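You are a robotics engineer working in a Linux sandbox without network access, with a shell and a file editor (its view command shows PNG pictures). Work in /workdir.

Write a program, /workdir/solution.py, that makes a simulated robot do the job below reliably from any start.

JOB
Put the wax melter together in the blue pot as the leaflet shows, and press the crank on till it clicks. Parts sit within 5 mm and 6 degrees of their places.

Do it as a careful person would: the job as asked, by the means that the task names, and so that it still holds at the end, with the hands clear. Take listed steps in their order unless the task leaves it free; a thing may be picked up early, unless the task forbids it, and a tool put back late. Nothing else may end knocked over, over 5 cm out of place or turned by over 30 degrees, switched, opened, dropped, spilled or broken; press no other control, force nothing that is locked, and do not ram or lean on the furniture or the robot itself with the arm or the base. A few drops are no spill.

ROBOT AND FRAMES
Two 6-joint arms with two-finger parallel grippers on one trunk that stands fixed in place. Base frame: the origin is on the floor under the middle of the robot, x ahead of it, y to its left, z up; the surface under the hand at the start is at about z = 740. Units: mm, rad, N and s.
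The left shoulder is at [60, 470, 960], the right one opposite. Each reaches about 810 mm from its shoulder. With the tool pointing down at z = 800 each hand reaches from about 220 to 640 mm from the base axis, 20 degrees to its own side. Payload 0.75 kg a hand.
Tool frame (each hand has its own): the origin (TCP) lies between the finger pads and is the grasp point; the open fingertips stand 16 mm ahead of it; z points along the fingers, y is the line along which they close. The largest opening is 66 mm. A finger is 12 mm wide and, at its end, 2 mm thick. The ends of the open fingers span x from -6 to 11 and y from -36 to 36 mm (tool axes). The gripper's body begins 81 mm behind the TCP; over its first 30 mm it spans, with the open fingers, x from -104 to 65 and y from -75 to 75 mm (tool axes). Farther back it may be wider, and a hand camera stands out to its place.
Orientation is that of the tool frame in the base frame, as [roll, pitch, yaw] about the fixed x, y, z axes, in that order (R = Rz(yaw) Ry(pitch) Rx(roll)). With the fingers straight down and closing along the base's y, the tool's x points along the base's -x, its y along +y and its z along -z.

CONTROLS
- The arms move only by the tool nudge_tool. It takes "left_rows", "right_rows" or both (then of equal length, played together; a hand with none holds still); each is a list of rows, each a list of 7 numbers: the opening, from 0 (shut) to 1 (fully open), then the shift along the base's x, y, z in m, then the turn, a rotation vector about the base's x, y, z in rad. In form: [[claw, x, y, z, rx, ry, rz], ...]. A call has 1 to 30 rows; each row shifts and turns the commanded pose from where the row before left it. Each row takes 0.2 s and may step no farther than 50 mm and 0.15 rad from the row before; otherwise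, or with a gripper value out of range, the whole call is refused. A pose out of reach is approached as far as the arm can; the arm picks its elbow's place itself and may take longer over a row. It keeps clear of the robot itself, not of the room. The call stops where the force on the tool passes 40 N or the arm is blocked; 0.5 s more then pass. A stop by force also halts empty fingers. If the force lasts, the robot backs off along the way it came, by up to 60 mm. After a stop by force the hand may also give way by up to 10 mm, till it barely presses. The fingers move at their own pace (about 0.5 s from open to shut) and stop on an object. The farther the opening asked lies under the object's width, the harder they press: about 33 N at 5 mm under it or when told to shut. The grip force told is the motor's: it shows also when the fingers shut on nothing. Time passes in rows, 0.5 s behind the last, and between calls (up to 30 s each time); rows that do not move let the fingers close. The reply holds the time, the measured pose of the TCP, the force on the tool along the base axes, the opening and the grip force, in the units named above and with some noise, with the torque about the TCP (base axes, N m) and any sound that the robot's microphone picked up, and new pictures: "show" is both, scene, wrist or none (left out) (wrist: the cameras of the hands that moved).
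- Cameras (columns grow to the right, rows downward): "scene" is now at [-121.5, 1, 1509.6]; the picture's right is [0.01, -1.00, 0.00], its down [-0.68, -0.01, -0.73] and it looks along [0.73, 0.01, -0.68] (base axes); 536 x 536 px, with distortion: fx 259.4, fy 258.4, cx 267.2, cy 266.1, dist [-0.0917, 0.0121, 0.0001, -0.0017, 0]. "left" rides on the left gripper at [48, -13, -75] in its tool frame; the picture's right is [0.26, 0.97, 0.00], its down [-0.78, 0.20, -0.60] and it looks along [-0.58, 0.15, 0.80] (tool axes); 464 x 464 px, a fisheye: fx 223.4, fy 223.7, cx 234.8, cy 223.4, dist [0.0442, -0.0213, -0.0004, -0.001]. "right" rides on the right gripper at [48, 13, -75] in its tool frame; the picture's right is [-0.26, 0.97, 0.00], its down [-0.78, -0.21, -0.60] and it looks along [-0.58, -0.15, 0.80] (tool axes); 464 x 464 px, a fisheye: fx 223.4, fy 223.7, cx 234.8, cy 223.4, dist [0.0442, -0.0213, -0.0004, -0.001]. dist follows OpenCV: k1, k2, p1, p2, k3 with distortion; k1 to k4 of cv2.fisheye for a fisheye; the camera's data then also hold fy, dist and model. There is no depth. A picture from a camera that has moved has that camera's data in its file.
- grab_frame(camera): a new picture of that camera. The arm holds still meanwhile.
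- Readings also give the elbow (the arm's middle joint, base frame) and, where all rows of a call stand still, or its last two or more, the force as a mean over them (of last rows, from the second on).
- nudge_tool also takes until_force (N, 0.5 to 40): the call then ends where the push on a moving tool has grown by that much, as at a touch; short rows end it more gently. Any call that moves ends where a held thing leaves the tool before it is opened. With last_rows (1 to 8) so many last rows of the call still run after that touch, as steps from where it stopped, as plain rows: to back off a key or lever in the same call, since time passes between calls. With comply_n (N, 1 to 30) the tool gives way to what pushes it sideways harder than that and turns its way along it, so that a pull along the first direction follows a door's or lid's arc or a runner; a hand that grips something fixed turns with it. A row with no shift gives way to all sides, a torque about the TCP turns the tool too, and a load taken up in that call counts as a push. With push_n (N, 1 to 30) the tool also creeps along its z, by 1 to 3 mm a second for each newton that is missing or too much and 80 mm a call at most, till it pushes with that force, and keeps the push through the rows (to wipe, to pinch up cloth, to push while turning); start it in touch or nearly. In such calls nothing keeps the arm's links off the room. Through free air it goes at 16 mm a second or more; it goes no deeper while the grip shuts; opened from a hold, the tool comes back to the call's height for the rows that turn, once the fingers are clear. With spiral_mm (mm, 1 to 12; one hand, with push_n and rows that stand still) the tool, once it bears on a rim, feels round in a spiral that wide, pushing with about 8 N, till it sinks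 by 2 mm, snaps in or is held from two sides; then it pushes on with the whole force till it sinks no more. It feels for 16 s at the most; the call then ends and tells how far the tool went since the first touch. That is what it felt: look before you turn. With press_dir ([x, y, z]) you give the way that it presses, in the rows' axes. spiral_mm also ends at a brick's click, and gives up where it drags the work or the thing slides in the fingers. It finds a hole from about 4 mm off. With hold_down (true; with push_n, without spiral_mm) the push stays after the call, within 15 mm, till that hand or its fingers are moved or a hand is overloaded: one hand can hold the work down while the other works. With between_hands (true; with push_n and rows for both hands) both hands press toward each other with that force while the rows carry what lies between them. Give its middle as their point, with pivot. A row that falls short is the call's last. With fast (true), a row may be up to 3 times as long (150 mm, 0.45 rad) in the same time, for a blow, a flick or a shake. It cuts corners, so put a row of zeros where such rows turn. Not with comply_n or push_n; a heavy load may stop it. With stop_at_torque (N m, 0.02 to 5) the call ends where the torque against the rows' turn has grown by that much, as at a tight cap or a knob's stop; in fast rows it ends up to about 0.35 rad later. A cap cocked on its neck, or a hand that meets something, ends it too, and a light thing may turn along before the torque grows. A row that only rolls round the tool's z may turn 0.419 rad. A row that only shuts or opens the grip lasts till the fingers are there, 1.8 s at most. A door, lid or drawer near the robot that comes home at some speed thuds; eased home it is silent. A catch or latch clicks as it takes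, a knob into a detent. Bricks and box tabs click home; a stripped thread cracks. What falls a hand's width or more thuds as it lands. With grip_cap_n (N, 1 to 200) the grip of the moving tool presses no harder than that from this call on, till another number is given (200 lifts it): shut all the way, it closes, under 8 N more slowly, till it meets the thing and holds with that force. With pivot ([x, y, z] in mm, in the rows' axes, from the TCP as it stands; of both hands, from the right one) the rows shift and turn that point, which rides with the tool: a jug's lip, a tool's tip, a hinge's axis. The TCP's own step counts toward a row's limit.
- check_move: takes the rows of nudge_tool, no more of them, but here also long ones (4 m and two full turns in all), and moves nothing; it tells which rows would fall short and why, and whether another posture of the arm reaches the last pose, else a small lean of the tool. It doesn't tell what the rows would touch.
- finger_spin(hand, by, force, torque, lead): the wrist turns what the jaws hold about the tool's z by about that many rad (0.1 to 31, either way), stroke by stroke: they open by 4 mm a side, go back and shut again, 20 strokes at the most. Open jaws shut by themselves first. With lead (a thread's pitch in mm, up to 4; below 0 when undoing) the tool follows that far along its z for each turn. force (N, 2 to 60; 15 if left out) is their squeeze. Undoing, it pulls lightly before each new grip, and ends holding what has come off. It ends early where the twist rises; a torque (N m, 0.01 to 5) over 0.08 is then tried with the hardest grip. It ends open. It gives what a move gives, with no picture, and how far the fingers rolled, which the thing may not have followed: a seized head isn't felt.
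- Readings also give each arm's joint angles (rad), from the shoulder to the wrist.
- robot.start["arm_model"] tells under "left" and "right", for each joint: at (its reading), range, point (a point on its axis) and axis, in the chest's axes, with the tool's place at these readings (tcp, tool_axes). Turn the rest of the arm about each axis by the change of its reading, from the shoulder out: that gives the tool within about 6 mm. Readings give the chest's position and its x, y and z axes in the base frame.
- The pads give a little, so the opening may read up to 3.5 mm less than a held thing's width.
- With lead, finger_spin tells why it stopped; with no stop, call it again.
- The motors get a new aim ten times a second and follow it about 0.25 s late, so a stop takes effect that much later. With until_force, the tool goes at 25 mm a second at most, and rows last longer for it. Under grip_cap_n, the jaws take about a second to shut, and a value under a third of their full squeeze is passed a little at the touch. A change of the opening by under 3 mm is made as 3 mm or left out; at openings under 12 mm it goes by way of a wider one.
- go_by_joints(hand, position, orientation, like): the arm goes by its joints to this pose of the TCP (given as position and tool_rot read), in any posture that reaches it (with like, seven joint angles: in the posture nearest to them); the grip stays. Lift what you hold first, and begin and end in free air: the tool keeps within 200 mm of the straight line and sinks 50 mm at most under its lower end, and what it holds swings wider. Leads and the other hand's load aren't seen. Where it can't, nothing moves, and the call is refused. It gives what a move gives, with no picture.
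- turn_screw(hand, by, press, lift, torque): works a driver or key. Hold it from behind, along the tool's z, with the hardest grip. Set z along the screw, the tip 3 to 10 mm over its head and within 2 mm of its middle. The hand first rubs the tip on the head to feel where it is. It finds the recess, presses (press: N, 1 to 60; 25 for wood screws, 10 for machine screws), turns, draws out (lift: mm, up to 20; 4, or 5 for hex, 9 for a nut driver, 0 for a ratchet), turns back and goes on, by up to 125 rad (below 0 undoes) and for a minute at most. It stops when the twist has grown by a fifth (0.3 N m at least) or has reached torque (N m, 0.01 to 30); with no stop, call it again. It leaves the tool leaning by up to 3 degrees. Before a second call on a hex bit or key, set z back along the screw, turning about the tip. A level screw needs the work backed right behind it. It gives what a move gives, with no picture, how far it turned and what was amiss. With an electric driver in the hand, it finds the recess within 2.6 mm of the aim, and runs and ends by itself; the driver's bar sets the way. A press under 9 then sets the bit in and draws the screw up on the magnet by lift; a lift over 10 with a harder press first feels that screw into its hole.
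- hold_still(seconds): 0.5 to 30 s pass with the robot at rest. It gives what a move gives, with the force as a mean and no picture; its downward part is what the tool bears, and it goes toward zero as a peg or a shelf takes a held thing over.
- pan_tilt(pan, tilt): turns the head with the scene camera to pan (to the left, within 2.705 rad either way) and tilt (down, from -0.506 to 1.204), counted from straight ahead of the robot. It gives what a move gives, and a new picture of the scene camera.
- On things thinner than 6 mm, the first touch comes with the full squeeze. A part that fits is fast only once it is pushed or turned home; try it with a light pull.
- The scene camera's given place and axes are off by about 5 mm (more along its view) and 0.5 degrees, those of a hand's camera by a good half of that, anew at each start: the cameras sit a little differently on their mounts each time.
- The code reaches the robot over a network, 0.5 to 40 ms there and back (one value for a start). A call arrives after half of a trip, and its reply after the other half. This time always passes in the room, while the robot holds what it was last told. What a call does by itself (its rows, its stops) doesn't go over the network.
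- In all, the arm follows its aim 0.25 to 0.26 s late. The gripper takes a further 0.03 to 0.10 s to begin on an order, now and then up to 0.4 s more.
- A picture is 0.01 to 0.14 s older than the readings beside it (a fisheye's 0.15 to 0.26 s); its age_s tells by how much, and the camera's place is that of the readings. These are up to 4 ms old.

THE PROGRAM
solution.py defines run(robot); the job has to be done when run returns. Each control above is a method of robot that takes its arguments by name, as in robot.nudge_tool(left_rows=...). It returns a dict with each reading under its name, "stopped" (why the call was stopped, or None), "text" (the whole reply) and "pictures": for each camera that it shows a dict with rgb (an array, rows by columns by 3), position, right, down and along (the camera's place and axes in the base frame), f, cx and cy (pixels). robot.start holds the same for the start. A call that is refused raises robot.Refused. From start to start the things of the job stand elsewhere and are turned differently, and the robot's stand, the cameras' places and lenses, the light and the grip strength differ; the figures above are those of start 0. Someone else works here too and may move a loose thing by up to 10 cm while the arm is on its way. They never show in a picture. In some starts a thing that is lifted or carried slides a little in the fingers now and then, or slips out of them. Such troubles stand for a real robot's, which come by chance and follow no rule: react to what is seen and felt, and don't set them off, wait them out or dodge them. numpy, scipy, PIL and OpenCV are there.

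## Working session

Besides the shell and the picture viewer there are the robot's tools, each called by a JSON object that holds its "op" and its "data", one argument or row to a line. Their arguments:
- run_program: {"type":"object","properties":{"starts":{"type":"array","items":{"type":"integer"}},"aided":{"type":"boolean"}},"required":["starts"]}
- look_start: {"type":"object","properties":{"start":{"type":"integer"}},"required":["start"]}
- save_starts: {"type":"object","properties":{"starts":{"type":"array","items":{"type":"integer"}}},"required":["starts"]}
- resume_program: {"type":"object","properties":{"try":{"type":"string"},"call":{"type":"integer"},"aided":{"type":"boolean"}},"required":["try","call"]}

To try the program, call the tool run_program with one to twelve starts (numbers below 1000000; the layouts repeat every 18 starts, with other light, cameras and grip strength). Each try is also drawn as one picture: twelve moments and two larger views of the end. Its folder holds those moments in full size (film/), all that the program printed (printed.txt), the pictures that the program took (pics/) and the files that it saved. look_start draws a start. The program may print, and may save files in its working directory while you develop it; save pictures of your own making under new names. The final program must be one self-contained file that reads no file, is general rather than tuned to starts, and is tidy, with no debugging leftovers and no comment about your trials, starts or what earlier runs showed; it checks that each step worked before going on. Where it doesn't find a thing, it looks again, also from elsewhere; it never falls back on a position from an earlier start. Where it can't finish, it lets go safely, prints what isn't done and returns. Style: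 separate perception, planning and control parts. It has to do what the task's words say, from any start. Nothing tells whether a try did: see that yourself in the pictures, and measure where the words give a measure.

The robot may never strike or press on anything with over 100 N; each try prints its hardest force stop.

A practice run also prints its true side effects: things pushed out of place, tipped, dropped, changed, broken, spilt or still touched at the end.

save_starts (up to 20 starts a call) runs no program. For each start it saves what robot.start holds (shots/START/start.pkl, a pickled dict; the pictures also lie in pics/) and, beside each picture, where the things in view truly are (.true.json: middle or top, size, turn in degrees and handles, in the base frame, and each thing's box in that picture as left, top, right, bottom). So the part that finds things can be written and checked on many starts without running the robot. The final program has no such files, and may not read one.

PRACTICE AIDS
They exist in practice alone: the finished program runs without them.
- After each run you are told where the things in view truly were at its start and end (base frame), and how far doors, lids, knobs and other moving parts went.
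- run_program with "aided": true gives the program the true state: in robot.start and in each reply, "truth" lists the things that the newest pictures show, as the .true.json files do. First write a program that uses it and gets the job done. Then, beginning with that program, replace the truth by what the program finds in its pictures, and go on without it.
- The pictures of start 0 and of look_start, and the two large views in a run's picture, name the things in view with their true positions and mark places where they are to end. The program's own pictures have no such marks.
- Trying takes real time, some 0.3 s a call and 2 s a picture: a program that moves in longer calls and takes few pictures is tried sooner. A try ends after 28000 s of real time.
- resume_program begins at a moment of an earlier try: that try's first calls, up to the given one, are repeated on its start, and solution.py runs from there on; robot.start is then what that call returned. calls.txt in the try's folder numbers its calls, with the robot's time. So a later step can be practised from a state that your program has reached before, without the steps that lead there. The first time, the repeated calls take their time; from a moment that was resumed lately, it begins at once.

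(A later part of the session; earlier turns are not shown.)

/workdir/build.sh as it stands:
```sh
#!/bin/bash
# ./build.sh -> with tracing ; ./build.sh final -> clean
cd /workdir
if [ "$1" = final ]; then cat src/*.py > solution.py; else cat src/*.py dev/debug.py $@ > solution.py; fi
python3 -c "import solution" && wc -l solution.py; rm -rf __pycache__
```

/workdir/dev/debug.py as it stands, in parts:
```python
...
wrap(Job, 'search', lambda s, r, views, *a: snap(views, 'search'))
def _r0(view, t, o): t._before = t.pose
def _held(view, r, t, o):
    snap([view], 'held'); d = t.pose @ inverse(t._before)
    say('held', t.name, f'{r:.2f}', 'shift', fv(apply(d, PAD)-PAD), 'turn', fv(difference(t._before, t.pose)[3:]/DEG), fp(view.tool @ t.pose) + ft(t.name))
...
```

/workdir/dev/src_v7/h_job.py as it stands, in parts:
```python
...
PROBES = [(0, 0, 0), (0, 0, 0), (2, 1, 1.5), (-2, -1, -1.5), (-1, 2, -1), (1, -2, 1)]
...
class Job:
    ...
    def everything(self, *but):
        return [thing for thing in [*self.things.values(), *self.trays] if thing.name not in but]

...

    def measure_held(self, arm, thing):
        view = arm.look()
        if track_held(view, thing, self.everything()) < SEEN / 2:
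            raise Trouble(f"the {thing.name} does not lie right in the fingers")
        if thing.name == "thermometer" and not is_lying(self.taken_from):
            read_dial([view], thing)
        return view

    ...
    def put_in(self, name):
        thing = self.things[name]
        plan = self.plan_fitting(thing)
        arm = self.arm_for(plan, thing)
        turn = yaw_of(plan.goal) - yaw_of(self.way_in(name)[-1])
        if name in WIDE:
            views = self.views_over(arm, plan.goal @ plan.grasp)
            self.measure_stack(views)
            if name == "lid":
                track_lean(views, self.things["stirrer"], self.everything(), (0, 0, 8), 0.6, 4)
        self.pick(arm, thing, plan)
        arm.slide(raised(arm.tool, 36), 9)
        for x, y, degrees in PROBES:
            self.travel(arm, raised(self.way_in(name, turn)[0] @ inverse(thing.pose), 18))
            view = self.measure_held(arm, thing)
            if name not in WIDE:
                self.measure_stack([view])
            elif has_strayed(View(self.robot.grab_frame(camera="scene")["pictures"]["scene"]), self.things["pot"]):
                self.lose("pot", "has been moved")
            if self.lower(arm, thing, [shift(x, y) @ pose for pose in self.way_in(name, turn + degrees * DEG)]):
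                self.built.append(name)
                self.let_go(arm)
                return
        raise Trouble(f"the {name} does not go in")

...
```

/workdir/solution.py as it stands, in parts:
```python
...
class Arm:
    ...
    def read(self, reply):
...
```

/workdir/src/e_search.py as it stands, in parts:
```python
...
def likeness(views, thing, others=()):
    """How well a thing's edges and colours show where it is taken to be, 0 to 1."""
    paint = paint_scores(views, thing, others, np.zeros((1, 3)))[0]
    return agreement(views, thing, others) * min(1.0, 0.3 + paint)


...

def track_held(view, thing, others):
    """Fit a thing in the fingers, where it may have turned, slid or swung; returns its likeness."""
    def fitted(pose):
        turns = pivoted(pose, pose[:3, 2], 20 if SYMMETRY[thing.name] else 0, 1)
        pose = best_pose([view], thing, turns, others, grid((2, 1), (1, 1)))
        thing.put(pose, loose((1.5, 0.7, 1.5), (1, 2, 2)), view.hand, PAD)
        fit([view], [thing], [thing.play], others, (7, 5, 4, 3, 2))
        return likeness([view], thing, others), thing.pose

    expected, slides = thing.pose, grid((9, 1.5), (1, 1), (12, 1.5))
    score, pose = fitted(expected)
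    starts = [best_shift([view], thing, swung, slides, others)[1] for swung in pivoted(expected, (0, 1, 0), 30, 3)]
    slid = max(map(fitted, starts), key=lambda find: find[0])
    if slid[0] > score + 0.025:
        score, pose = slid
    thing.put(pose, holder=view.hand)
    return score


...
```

```bash
cd /workdir && python3 - <<'E'
def sub(p,a,b):
    s=open(p).read(); assert s.count(a)==1,a; open(p,'w').write(s.replace(a,b))
sub('src/e_search.py','''def track_held(view, thing, others):
    """Fit a thing in the fingers, where it may have turned, slid or swung; returns its likeness."""
''','''def track_held(view, thing, others, bumped):
    """Fit a thing in the fingers, where it may have turned, slid or swung; returns its likeness.

    A pose far from the expected one has to fit clearly better, unless the thing has bumped into something.
    """
''')
sub('src/e_search.py','score + 0.025:','score + (0.025 if bumped else 0.09):')
sub('src/h_job.py','def measure_held(self, arm, thing):','def measure_held(self, arm, thing, bumped=False):')
sub('src/h_job.py','track_held(view, thing, self.everything())','track_held(view, thing, self.everything(), bumped)')
sub('src/h_job.py','for x, y, degrees in PROBES:','for attempt, (x, y, degrees) in enumerate(PROBES):')
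sub('src/h_job.py','view = self.measure_held(arm, thing)','view = self.measure_held(arm, thing, bumped=attempt > 0)')
sub('dev/debug.py','def _r0(view, t, o):','def _r0(view, t, o, *a):')
sub('dev/debug.py','def _held(view, r, t, o):','def _held(view, r, t, o, *a):')
E
./build.sh final && cp solution.py dev/final_v8.py && rm -rf dev/src_v8 && cp -r src dev/src_v8 && diff dev/final_v7.py solution.py; python3 -m pyflakes solution.py 2>&1 | head; awk 'length>120' solution.py | wc -l; sed -n 1,30p solution.py
```

```text
2015 solution.py
857,858c857,861
< def track_held(view, thing, others):
<     """Fit a thing in the fingers, where it may have turned, slid or swung; returns its likeness."""
---
> def track_held(view, thing, others, bumped):
>     """Fit a thing in the fingers, where it may have turned, slid or swung; returns its likeness.
> 
>     A pose far from the expected one has to fit clearly better, unless the thing has bumped into something.
>     """
866c869
<     expected = thing.pose
---
>     expected, slides = thing.pose, grid((9, 1.5), (1, 1), (12, 1.5))
868,872c871,874
<     if score < 0.6:
<         swings = pivoted(expected, (0, 1, 0), 30, 3)
<         slid = fitted(best_pose([view], thing, swings, others, grid((9, 1.5), (1, 1), (12, 1.5))))
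<         if slid[0] > score + 0.07:
<             score, pose = slid
---
>     starts = [best_shift([view], thing, swung, slides, others)[1] for swung in pivoted(expected, (0, 1, 0), 30, 3)]
>     slid = max(map(fitted, starts), key=lambda find: find[0])
>     if slid[0] > score + (0.025 if bumped else 0.09):
>         score, pose = slid
1076c1078
<     "thermometer": holds_at(30, [(0, 0, 65)], AROUND),
---
>     "thermometer": holds_at(30, [(0, 0, 59)], AROUND),
1081c1083
<     "thermometer": HOLDS["thermometer"] + holds_at(30, [(0, 0, -61)], AROUND, turn_x(math.pi)),
---
>     "thermometer": holds_at(30, [(0, 0, 65)], AROUND) + holds_at(30, [(0, 0, -61)], AROUND, turn_x(math.pi)),
1120a1123,1124
>         if abs(400 - length(away)) < 15:
>             target[1] -= 15 * SIDE[hand]
1650c1654
<     def measure_held(self, arm, thing):
---
>     def measure_held(self, arm, thing, bumped=False):
1652c1656
<         if track_held(view, thing, self.everything()) < SEEN / 2:
---
>         if track_held(view, thing, self.everything(), bumped) < SEEN / 2:
1883c1887
<         for x, y, degrees in PROBES:
---
>         for attempt, (x, y, degrees) in enumerate(PROBES):
1885c1889
<             view = self.measure_held(arm, thing)
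---
>             view = self.measure_held(arm, thing, bumped=attempt > 0)
python3.13: No module named pyflakes
0
"""Put the wax melter together in the blue pot.

Each arm first learns its own errors from pictures of a tray.  The pot is then
drawn within reach, the parts go in in the leaflet's order, each checked by
eye, the crank is pressed till it clicks, and the pot is slid back.

The sections are geometry, shapes, perception, planning, control and the job.
Lengths are in mm, angles in rad, and a pose is a 4 x 4 matrix in the base
frame unless something else is said.
"""
import collections
import contextlib
import functools
import itertools
import math

import cv2
import numpy as np
from scipy.spatial import ConvexHull, cKDTree
from scipy.spatial.transform import Rotation

# =============================================================================
# Geometry
# =============================================================================

DEG = math.pi / 180
FULL_CIRCLE = np.arange(0, 360, 2) * DEG
TABLE_Z = 740.0
TRAY_Z = TABLE_Z + 4.0
SIDE = {"left": 1.0, "right": -1.0}
```

{"op": "run_program", "data": {
  "starts": [137,138,139,140,141,142,143,144,145,146,147,148]
}}

```text
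start 137: the program ran to its end; ended at 859 s after 490 calls; force stops 0; side effects: none; picture: runs/027_start137/film.png
truly, at the start (base frame, mm): water pot middle [554.0, -4.0, 807.0], turned 110.0 degrees; trivet middle [437.0, 246.0, 751.0], turned -91.0 degrees; wax pot middle [576.0, 307.0, 791.0], turned -91.0 degrees; stirrer middle [386.0, -310.0, 820.0], turned -83.0 degrees; melter lid middle [525.0, -302.0, 766.0], turned -83.0 degrees; wax strainer middle [578.0, 173.0, 760.0], turned 75.0 degrees; stopper middle [424.0, 356.0, 755.0], turned -91.0 degrees; dial thermometer middle [398.0, -400.0, 784.0], turned -83.0 degrees; crank middle [584.0, -392.0, 753.0], turned 31.0 degrees; stirrer block middle [389.0, -340.0, 760.0], turned -83.0 degrees; lid tray middle [486.0, -342.0, 746.0], turned -83.0 degrees; pot tray middle [507.0, 272.0, 746.0], turned -91.0 degrees
truly, at the end (base frame, mm): water pot middle [555.0, 2.0, 807.0], turned 91.0 degrees; wax pot middle [566.0, 3.0, 807.0], turned 158.0 degrees; melter lid middle [548.0, 2.0, 870.0], turned 91.0 degrees; wax strainer middle [568.0, -33.0, 855.0], turned 52.0 degrees; stopper middle [568.0, -33.0, 874.0], turned -159.0 degrees; dial thermometer middle [566.0, 40.0, 848.0], turned 91.0 degrees; crank middle [595.0, 2.0, 914.0], turned 90.0 degrees; stirrer block middle [390.0, -340.0, 760.0], turned -83.0 degrees; lid tray middle [486.0, -342.0, 746.0], turned -83.0 degrees; pot tray middle [507.0, 272.0, 746.0], turned -91.0 degrees
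The wax melter is put together.

start 138: the program ran to its end; ended at 810 s after 473 calls; force stops 0; side effects: none; picture: runs/027_start138/film.png
truly, at the start (base frame, mm): water pot middle [568.0, -17.0, 807.0], turned -61.0 degrees; trivet middle [428.0, 242.0, 751.0], turned -90.0 degrees; wax pot middle [566.0, 306.0, 791.0], turned -90.0 degrees; stirrer middle [401.0, -275.0, 820.0], turned -88.0 degrees; melter lid middle [540.0, -282.0, 766.0], turned -88.0 degrees; wax strainer middle [531.0, 178.0, 760.0], turned 87.0 degrees; stopper middle [413.0, 352.0, 755.0], turned -90.0 degrees; dial thermometer middle [404.0, -366.0, 784.0], turned -89.0 degrees; crank middle [558.0, -400.0, 753.0], turned -162.0 degrees; stirrer block middle [402.0, -305.0, 760.0], turned -88.0 degrees; lid tray middle [497.0, -318.0, 746.0], turned -88.0 degrees; pot tray middle [498.0, 270.0, 746.0], turned -90.0 degrees
truly, at the end (base frame, mm): water pot middle [572.0, -17.0, 807.0], turned -62.0 degrees; trivet middle [562.0, -20.0, 752.0], turned -62.0 degrees; wax pot middle [563.0, -24.0, 807.0], turned -172.0 degrees; stirrer middle [562.0, -23.0, 835.0], turned -60.0 degrees; melter lid middle [580.0, -14.0, 870.0], turned -61.0 degrees; wax strainer middle [547.0, 6.0, 855.0], turned 47.0 degrees; stopper middle [548.0, 6.0, 874.0], turned -130.0 degrees; dial thermometer middle [581.0, -57.0, 848.0], turned -63.0 degrees; crank middle [539.0, -37.0, 914.0], turned -60.0 degrees; stirrer block middle [401.0, -307.0, 760.0], turned -88.0 degrees; lid tray middle [497.0, -318.0, 746.0], turned -88.0 degrees; pot tray middle [498.0, 270.0, 746.0], turned -90.0 degrees
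The wax melter is put together.

start 139: the program ran to its end; ended at 716 s after 415 calls; force stops 0; side effects: none; picture: runs/027_start139/film.png
truly, at the start (base frame, mm): water pot middle [515.0, -29.0, 807.0], turned -98.0 degrees; trivet middle [382.0, 232.0, 751.0], turned -88.0 degrees; wax pot middle [517.0, 301.0, 791.0], turned -88.0 degrees; stirrer middle [337.0, -282.0, 820.0], turned -83.0 degrees; melter lid middle [476.0, -276.0, 766.0], turned -83.0 degrees; wax strainer middle [543.0, 162.0, 760.0], turned -137.0 degrees; stopper middle [363.0, 342.0, 755.0], turned -88.0 degrees; dial thermometer middle [348.0, -372.0, 784.0], turned -83.0 degrees; crank middle [504.0, -383.0, 762.0], turned -83.0 degrees; stirrer block middle [340.0, -312.0, 760.0], turned -83.0 degrees; pot tray middle [451.0, 263.0, 746.0], turned -88.0 degrees; lid tray middle [436.0, -316.0, 746.0], turned -83.0 degrees
truly, at the end (base frame, mm): water pot middle [518.0, -33.0, 807.0], turned -108.0 degrees; trivet middle [508.0, -31.0, 752.0], turned -107.0 degrees; wax pot middle [508.0, -31.0, 807.0], turned -148.0 degrees; stirrer middle [508.0, -31.0, 835.0], turned -106.0 degrees; melter lid middle [526.0, -36.0, 870.0], turned -107.0 degrees; wax strainer middle [519.0, 2.0, 855.0], turned 161.0 degrees; stopper middle [519.0, 1.0, 874.0], turned -174.0 degrees; dial thermometer middle [498.0, -67.0, 848.0], turned -107.0 degrees; crank middle [483.0, -22.0, 914.0], turned -108.0 degrees; stirrer block middle [339.0, -313.0, 760.0], turned -83.0 degrees; lid tray middle [436.0, -316.0, 746.0], turned -83.0 degrees; pot tray middle [451.0, 263.0, 746.0], turned -88.0 degrees
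The wax melter is put together.

start 140: the program ran to its end; ended at 719 s after 410 calls; force stops 0; side effects: none; picture: runs/027_start140/film.png
truly, at the start (base frame, mm): water pot middle [434.0, -24.0, 807.0], turned 92.0 degrees; trivet middle [328.0, 242.0, 751.0], turned -90.0 degrees; wax pot middle [466.0, 306.0, 791.0], turned -90.0 degrees; stirrer middle [289.0, -264.0, 820.0], turned -90.0 degrees; melter lid middle [428.0, -274.0, 766.0], turned -90.0 degrees; wax strainer middle [464.0, 181.0, 760.0], turned -47.0 degrees; stopper middle [313.0, 352.0, 755.0], turned -90.0 degrees; dial thermometer middle [289.0, -355.0, 784.0], turned -90.0 degrees; crank middle [442.0, -384.0, 762.0], turned -90.0 degrees; pot tray middle [398.0, 270.0, 746.0], turned -90.0 degrees; stirrer block middle [289.0, -294.0, 760.0], turned -90.0 degrees; lid tray middle [384.0, -309.0, 746.0], turned -90.0 degrees; melter leaflet middle [724.0, -39.0, 873.0], turned -105.0 degrees
truly, at the end (base frame, mm): water pot middle [439.0, -24.0, 807.0], turned 79.0 degrees; wax pot middle [451.0, -27.0, 807.0], turned -122.0 degrees; stirrer middle [451.0, -28.0, 835.0], turned -98.0 degrees; melter lid middle [433.0, -24.0, 871.0], turned 78.0 degrees; wax strainer middle [445.0, -62.0, 855.0], turned -103.0 degrees; stopper middle [445.0, -62.0, 874.0], turned -171.0 degrees; dial thermometer middle [459.0, 9.0, 848.0], turned 77.0 degrees; crank middle [478.0, -34.0, 914.0], turned 78.0 degrees; stirrer block middle [288.0, -294.0, 760.0], turned -90.0 degrees; lid tray middle [384.0, -309.0, 746.0], turned -90.0 degrees; pot tray middle [398.0, 270.0, 746.0], turned -90.0 degrees
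The wax melter is put together.

start 141: the program ran to its end; ended at 809 s after 474 calls; force stops 0; side effects: none; picture: runs/027_start141/film.png
truly, at the start (base frame, mm): water pot middle [435.0, -15.0, 807.0], turned -91.0 degrees; trivet middle [328.0, 242.0, 751.0], turned -90.0 degrees; wax pot middle [466.0, 306.0, 791.0], turned -90.0 degrees; stirrer middle [303.0, -265.0, 820.0], turned -90.0 degrees; melter lid middle [442.0, -275.0, 766.0], turned -90.0 degrees; wax strainer middle [439.0, 189.0, 760.0], turned 88.0 degrees; stopper middle [313.0, 352.0, 755.0], turned -90.0 degrees; dial thermometer middle [304.0, -356.0, 784.0], turned -90.0 degrees; crank middle [457.0, -385.0, 762.0], turned -90.0 degrees; pot tray middle [398.0, 270.0, 746.0], turned -90.0 degrees; stirrer block middle [303.0, -295.0, 760.0], turned -90.0 degrees; lid tray middle [398.0, -310.0, 746.0], turned -90.0 degrees; melter leaflet middle [738.0, -34.0, 873.0], turned -93.0 degrees
truly, at the end (base frame, mm): water pot middle [434.0, -15.0, 807.0], turned -92.0 degrees; trivet middle [423.0, -16.0, 752.0], turned -92.0 degrees; wax pot middle [422.0, -16.0, 807.0], turned -132.0 degrees; stirrer middle [422.0, -16.0, 835.0], turned -91.0 degrees; melter lid middle [442.0, -17.0, 870.0], turned -92.0 degrees; wax strainer middle [424.0, 16.0, 855.0], turned 43.0 degrees; stopper middle [425.0, 16.0, 874.0], turned -160.0 degrees; dial thermometer middle [421.0, -55.0, 848.0], turned -92.0 degrees; crank middle [396.0, -16.0, 914.0], turned -92.0 degrees; stirrer block middle [303.0, -297.0, 760.0], turned -89.0 degrees; lid tray middle [398.0, -310.0, 746.0], turned -90.0 degrees; pot tray middle [398.0, 270.0, 746.0], turned -90.0 degrees
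Trying again, as a move was cut short (stopped in row 5 (left hand): the held thing left the tool; the commanded pose is now the measured one).
The wax melter is put together.

start 142: the program ran to its end; ended at 784 s after 446 calls; force stops 0; side effects: none; picture: runs/027_start142/film.png
truly, at the start (base frame, mm): water pot middle [463.0, -92.0, 807.0], turned -83.0 degrees; trivet middle [328.0, 142.0, 751.0], turned -90.0 degrees; wax pot middle [466.0, 206.0, 791.0], turned -90.0 degrees; stirrer middle [299.0, -363.0, 820.0], turned -94.0 degrees; melter lid middle [437.0, -383.0, 766.0], turned -94.0 degrees; wax strainer middle [438.0, 76.0, 760.0], turned -66.0 degrees; stopper middle [313.0, 252.0, 755.0], turned -90.0 degrees; dial thermometer middle [293.0, -454.0, 784.0], turned -94.0 degrees; crank middle [444.0, -494.0, 762.0], turned -94.0 degrees; stirrer block middle [297.0, -393.0, 760.0], turned -94.0 degrees; lid tray middle [391.0, -415.0, 746.0], turned -94.0 degrees; pot tray middle [398.0, 170.0, 746.0], turned -90.0 degrees; melter leaflet middle [705.0, -88.0, 873.0], turned -91.0 degrees
truly, at the end (base frame, mm): water pot middle [466.0, -93.0, 807.0], turned -79.0 degrees; trivet middle [456.0, -96.0, 752.0], turned -79.0 degrees; wax pot middle [455.0, -96.0, 807.0], turned -123.0 degrees; stirrer middle [455.0, -95.0, 835.0], turned -80.0 degrees; melter lid middle [474.0, -91.0, 870.0], turned -78.0 degrees; wax strainer middle [449.0, -63.0, 855.0], turned -101.0 degrees; stopper middle [450.0, -63.0, 874.0], turned -125.0 degrees; dial thermometer middle [464.0, -132.0, 848.0], turned -79.0 degrees; crank middle [429.0, -100.0, 914.0], turned -79.0 degrees; stirrer block middle [296.0, -393.0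, 760.0], turned -93.0 degrees; lid tray middle [391.0, -415.0, 746.0], turned -94.0 degrees
Trying again, as the pot is no longer where it was.
The wax melter is put together.

start 143: the program ran to its end; ended at 709 s after 416 calls; force stops 0; side effects: none; picture: runs/027_start143/film.png
truly, at the start (base frame, mm): water pot middle [448.0, -57.0, 807.0], turned -76.0 degrees; trivet middle [328.0, 192.0, 751.0], turned -90.0 degrees; wax pot middle [466.0, 256.0, 791.0], turned -90.0 degrees; stirrer middle [294.0, -317.0, 820.0], turned -90.0 degrees; melter lid middle [433.0, -327.0, 766.0], turned -90.0 degrees; wax strainer middle [525.0, 123.0, 760.0], turned 15.0 degrees; stopper middle [313.0, 302.0, 755.0], turned -90.0 degrees; dial thermometer middle [294.0, -408.0, 784.0], turned -90.0 degrees; crank middle [447.0, -437.0, 762.0], turned -90.0 degrees; pot tray middle [398.0, 220.0, 746.0], turned -90.0 degrees; stirrer block middle [294.0, -347.0, 760.0], turned -90.0 degrees; melter leaflet middle [734.0, -48.0, 873.0], turned -87.0 degrees; lid tray middle [389.0, -362.0, 746.0], turned -90.0 degrees
truly, at the end (base frame, mm): water pot middle [448.0, -64.0, 807.0], turned -82.0 degrees; trivet middle [437.0, -66.0, 752.0], turned -81.0 degrees; wax pot middle [437.0, -67.0, 807.0], turned -102.0 degrees; stirrer middle [437.0, -67.0, 835.0], turned -82.0 degrees; melter lid middle [456.0, -63.0, 870.0], turned -81.0 degrees; wax strainer middle [433.0, -32.0, 855.0], turned 22.0 degrees; stopper middle [433.0, -33.0, 874.0], turned -127.0 degrees; dial thermometer middle [444.0, -105.0, 848.0], turned -81.0 degrees; crank middle [411.0, -70.0, 914.0], turned -83.0 degrees; stirrer block middle [292.0, -348.0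, 760.0], turned -90.0 degrees; lid tray middle [389.0, -362.0, 746.0], turned -90.0 degrees; pot tray middle [398.0, 220.0, 746.0], turned -90.0 degrees
The wax melter is put together.

start 144: the program ran to its end; ended at 995 s after 560 calls; force stops 0; side effects: none; picture: runs/027_start144/film.png
truly, at the start (base frame, mm): water pot middle [537.0, 18.0, 807.0], turned -167.0 degrees; trivet middle [378.0, 242.0, 751.0], turned -90.0 degrees; wax pot middle [516.0, 306.0, 791.0], turned -90.0 degrees; stirrer middle [353.0, -265.0, 820.0], turned -90.0 degrees; melter lid middle [492.0, -275.0, 766.0], turned -90.0 degrees; wax strainer middle [541.0, 201.0, 760.0], turned -84.0 degrees; stopper middle [363.0, 352.0, 755.0], turned -90.0 degrees; dial thermometer middle [354.0, -356.0, 784.0], turned -90.0 degrees; crank middle [537.0, -392.0, 753.0], turned 17.0 degrees; pot tray middle [448.0, 270.0, 746.0], turned -90.0 degrees; stirrer block middle [353.0, -295.0, 760.0], turned -90.0 degrees; lid tray middle [448.0, -310.0, 746.0], turned -90.0 degrees
truly, at the end (base frame, mm): water pot middle [541.0, 21.0, 807.0], turned -167.0 degrees; wax pot middle [538.0, 32.0, 807.0], turned -97.0 degrees; melter lid middle [543.0, 13.0, 870.0], turned -167.0 degrees; wax strainer middle [572.0, 39.0, 855.0], turned -48.0 degrees; stopper middle [573.0, 38.0, 874.0], turned -77.0 degrees; dial thermometer middle [501.0, 24.0, 848.0], turned -167.0 degrees; crank middle [533.0, 58.0, 914.0], turned -168.0 degrees; stirrer block middle [352.0, -296.0, 760.0], turned -90.0 degrees; pot tray middle [448.0, 270.0, 746.0], turned -90.0 degrees; lid tray middle [448.0, -310.0, 746.0], turned -90.0 degrees
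Trying again, as the lid does not go in.
Trying again, as a move was cut short (stopped in row 6 (right hand): the held thing left the tool; the commanded pose is now the measured one).
The wax melter is put together.

start 145: the program ran to its end; ended at 742 s after 418 calls; force stops 0; side effects: none; picture: runs/027_start145/film.png
truly, at the start (base frame, mm): water pot middle [459.0, -23.0, 807.0], turned -129.0 degrees; trivet middle [328.0, 242.0, 751.0], turned -90.0 degrees; wax pot middle [466.0, 306.0, 791.0], turned -90.0 degrees; stirrer middle [289.0, -265.0, 820.0], turned -92.0 degrees; melter lid middle [427.0, -280.0, 766.0], turned -92.0 degrees; wax strainer middle [479.0, 177.0, 760.0], turned -166.0 degrees; stopper middle [313.0, 352.0, 755.0], turned -90.0 degrees; dial thermometer middle [285.0, -355.0, 784.0], turned -92.0 degrees; crank middle [437.0, -391.0, 762.0], turned -92.0 degrees; stirrer block middle [287.0, -294.0, 760.0], turned -92.0 degrees; lid tray middle [382.0, -313.0, 746.0], turned -92.0 degrees; pot tray middle [398.0, 270.0, 746.0], turned -90.0 degrees
truly, at the end (base frame, mm): water pot middle [458.0, -25.0, 807.0], turned -137.0 degrees; wax pot middle [451.0, -19.0, 807.0], turned -156.0 degrees; melter lid middle [464.0, -32.0, 870.0], turned -136.0 degrees; wax strainer middle [476.0, 5.0, 855.0], turned 103.0 degrees; stopper middle [476.0, 4.0, 874.0], turned 156.0 degrees; dial thermometer middle [423.0, -45.0, 848.0], turned -137.0 degrees; crank middle [432.0, 1.0, 914.0], turned -136.0 degrees; stirrer block middle [287.0, -295.0, 760.0], turned -92.0 degrees; lid tray middle [382.0, -313.0, 746.0], turned -92.0 degrees; pot tray middle [398.0, 270.0, 746.0], turned -90.0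 degrees
The wax melter is put together.

start 146: the program ran to its end; ended at 887 s after 473 calls; force stops 0; side effects: none; picture: runs/027_start146/film.png
truly, at the start (base frame, mm): water pot middle [502.0, -67.0, 807.0], turned -179.0 degrees; trivet middle [377.0, 223.0, 751.0], turned -95.0 degrees; wax pot middle [520.0, 275.0, 791.0], turned -95.0 degrees; stirrer middle [343.0, -265.0, 820.0], turned -90.0 degrees; melter lid middle [482.0, -276.0, 766.0], turned -90.0 degrees; wax strainer middle [532.0, 160.0, 760.0], turned -95.0 degrees; stopper middle [372.0, 334.0, 755.0], turned -95.0 degrees; dial thermometer middle [343.0, -356.0, 784.0], turned -90.0 degrees; crank middle [506.0, -395.0, 753.0], turned -41.0 degrees; stirrer block middle [343.0, -295.0, 760.0], turned -90.0 degrees; lid tray middle [438.0, -311.0, 746.0], turned -90.0 degrees; pot tray middle [449.0, 245.0, 746.0], turned -95.0 degrees; melter leaflet middle [765.0, -19.0, 873.0], turned -82.0 degrees
truly, at the end (base frame, mm): water pot middle [508.0, 14.0, 807.0], turned -175.0 degrees; wax pot middle [507.0, 23.0, 807.0], turned -119.0 degrees; melter lid middle [508.0, 4.0, 870.0], turned -176.0 degrees; wax strainer middle [542.0, 24.0, 855.0], turned -71.0 degrees; stopper middle [542.0, 24.0, 874.0], turned -69.0 degrees; dial thermometer middle [469.0, 21.0, 848.0], turned -176.0 degrees; crank middle [506.0, 51.0, 914.0], turned -177.0 degrees; stirrer block middle [341.0, -296.0, 760.0], turned -91.0 degrees; lid tray middle [438.0, -311.0, 746.0], turned -90.0 degrees; pot tray middle [449.0, 245.0, 746.0], turned -95.0 degrees
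Trying again, as the pot is no longer where it was.
The wax melter is put together.

start 147: the program ran to its end; ended at 809 s after 455 calls; force stops 0; side effects: none; picture: runs/027_start147/film.png
truly, at the start (base frame, mm): water pot middle [478.0, -15.0, 807.0], turned 67.0 degrees; trivet middle [370.0, 259.0, 751.0], turned -96.0 degrees; wax pot middle [513.0, 309.0, 791.0], turned -96.0 degrees; stirrer middle [343.0, -265.0, 820.0], turned -93.0 degrees; melter lid middle [481.0, -282.0, 766.0], turned -93.0 degrees; wax strainer middle [488.0, 199.0, 760.0], turned 138.0 degrees; stopper middle [366.0, 370.0, 755.0], turned -96.0 degrees; dial thermometer middle [339.0, -356.0, 784.0], turned -93.0 degrees; crank middle [465.0, -377.0, 753.0], turned -130.0 degrees; stirrer block middle [342.0, -295.0, 760.0], turned -93.0 degrees; pot tray middle [442.0, 280.0, 746.0], turned -96.0 degrees; lid tray middle [436.0, -315.0, 746.0], turned -93.0 degrees
truly, at the end (base frame, mm): water pot middle [529.0, -71.0, 807.0], turned 72.0 degrees; wax pot middle [540.0, -74.0, 807.0], turned -138.0 degrees; stirrer middle [541.0, -74.0, 835.0], turned -108.0 degrees; melter lid middle [523.0, -68.0, 870.0], turned 72.0 degrees; wax strainer middle [530.0, -105.0, 855.0], turned 53.0 degrees; stopper middle [530.0, -105.0, 874.0], turned 156.0 degrees; dial thermometer middle [554.0, -37.0, 848.0], turned 72.0 degrees; crank middle [567.0, -82.0, 914.0], turned 73.0 degrees; stirrer block middle [341.0, -294.0, 760.0], turned -92.0 degrees; lid tray middle [436.0, -315.0, 746.0], turned -93.0 degrees; pot tray middle [442.0, 280.0, 746.0], turned -96.0 degrees
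Trying again, as the pot is no longer where it was.
The wax melter is put together.

start 148: the program ran to its end; ended at 779 s after 439 calls; force stops 0; side effects: none; picture: runs/027_start148/film.png
truly, at the start (base frame, mm): water pot middle [529.0, -20.0, 807.0], turned -113.0 degrees; trivet middle [379.0, 241.0, 751.0], turned -89.0 degrees; wax pot middle [516.0, 307.0, 791.0], turned -89.0 degrees; stirrer middle [353.0, -265.0, 820.0], turned -90.0 degrees; melter lid middle [492.0, -275.0, 766.0], turned -90.0 degrees; wax strainer middle [526.0, 167.0, 760.0], turned 151.0 degrees; stopper middle [363.0, 351.0, 755.0], turned -89.0 degrees; dial thermometer middle [354.0, -356.0, 784.0], turned -90.0 degrees; crank middle [524.0, -388.0, 753.0], turned -111.0 degrees; pot tray middle [449.0, 270.0, 746.0], turned -89.0 degrees; stirrer block middle [353.0, -295.0, 760.0], turned -90.0 degrees; lid tray middle [448.0, -310.0, 746.0], turned -90.0 degrees
truly, at the end (base frame, mm): water pot middle [532.0, -20.0, 807.0], turned -117.0 degrees; trivet middle [524.0, -15.0, 752.0], turned 63.0 degrees; wax pot middle [523.0, -15.0, 807.0], turned -161.0 degrees; stirrer middle [523.0, -15.0, 835.0], turned -119.0 degrees; melter lid middle [541.0, -24.0, 870.0], turned -118.0 degrees; wax strainer middle [539.0, 16.0, 855.0], turned -129.0 degrees; stopper middle [540.0, 16.0, 874.0], turned 172.0 degrees; dial thermometer middle [506.0, -49.0, 848.0], turned -118.0 degrees; crank middle [500.0, -1.0, 914.0], turned -118.0 degrees; stirrer block middle [354.0, -296.0, 760.0], turned -90.0 degrees; lid tray middle [448.0, -310.0, 746.0], turned -90.0 degrees; pot tray middle [449.0, 270.0, 746.0], turned -89.0 degrees
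The wax melter is put together.
```

```bash
cd /workdir && cmp solution.py dev/final_v8.py && echo same && wc solution.py && ls runs | tail -14 && for s in 141 144 146 147 142; do echo "== $s"; cat runs/027_start$s/printed.txt; done; grep -n -i -E "open\(|imwrite|truth|debug|pickle|start ?[0-9]|trial|TODO" solution.py | head -20
```

```text
same
 2015 11310 92898 solution.py
026_start39
026_start66
027_start137
027_start138
027_start139
027_start140
027_start141
027_start142
027_start143
027_start144
027_start145
027_start146
027_start147
027_start148
== 141
Trying again, as a move was cut short (stopped in row 5 (left hand): the held thing left the tool; the commanded pose is now the measured one).
The wax melter is put together.
== 144
Trying again, as the lid does not go in.
Trying again, as a move was cut short (stopped in row 6 (right hand): the held thing left the tool; the commanded pose is now the measured one).
The wax melter is put together.
== 146
Trying again, as the pot is no longer where it was.
The wax melter is put together.
== 147
Trying again, as the pot is no longer where it was.
The wax melter is put together.
== 142
Trying again, as the pot is no longer where it was.
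The wax melter is put together.
```

```bash
cd /workdir && ls runs/027_start144 && grep -n -i -E "slip|left the|leaves|thud" runs/027_start144/calls.txt runs/027_start141/calls.txt | cut -c1-300 | head -20; for s in 137 138 139 140 141 142 143 144 145 146 147 148; do echo -n "$s thuds: "; grep -c -i thud runs/027_start$s/calls.txt; done
```

```text
calls.txt
film
film.png
pics
printed.txt
solution.py
137 thuds: 0
138 thuds: 0
139 thuds: 0
140 thuds: 0
141 thuds: 0
142 thuds: 0
143 thuds: 0
144 thuds: 0
145 thuds: 0
146 thuds: 0
147 thuds: 0
148 thuds: 0
```

View /workdir/runs/027_start144/film.png

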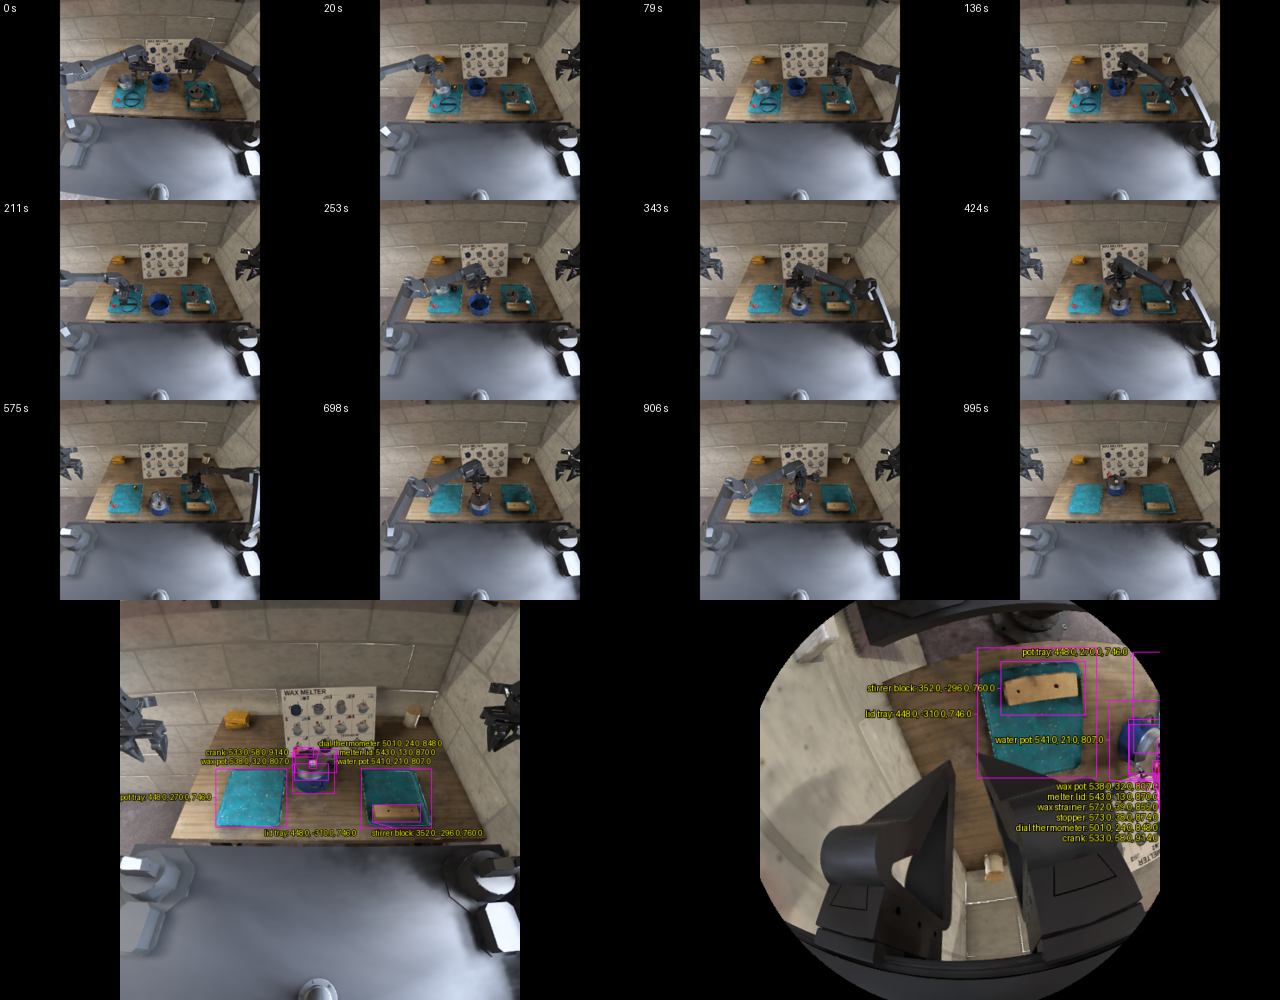

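View /workdir/runs/027_start141/film.png

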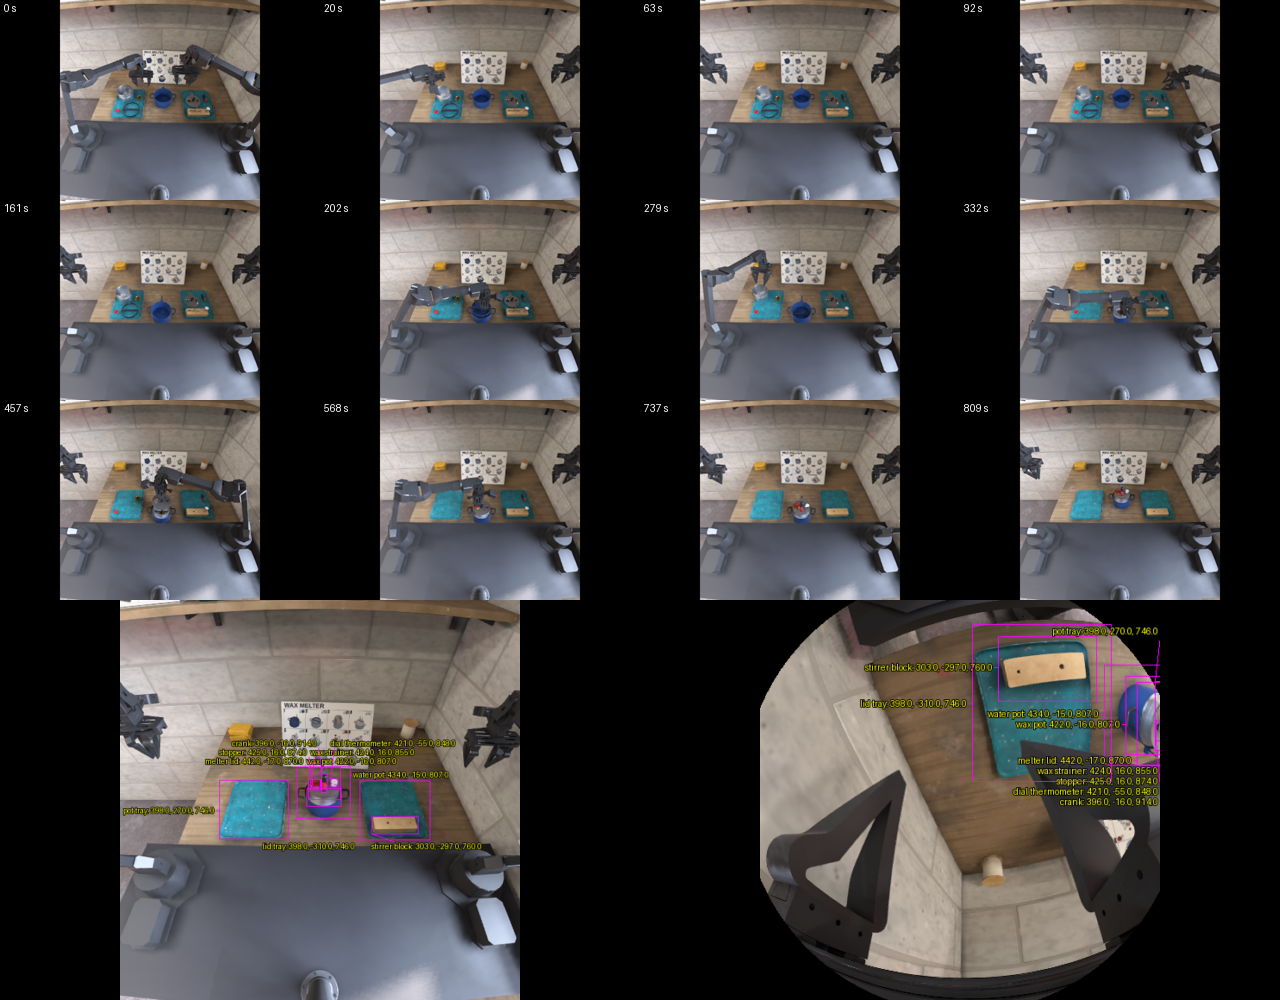

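```bash
cd /workdir && cmp solution.py runs/027_start144/solution.py && echo "same as tested" && head -5 runs/027_start144/calls.txt | cut -c1-250 && wc -l runs/027_start144/calls.txt runs/027_start141/calls.txt
```

```text
same as tested
1 3.1 s nudge_tool
2 6.7 s nudge_tool
3 7.7 s pan_tilt
4 10.8 s nudge_tool
5 11.5 s nudge_tool
  560 runs/027_start144/calls.txt
  474 runs/027_start141/calls.txt
 1034 total
```

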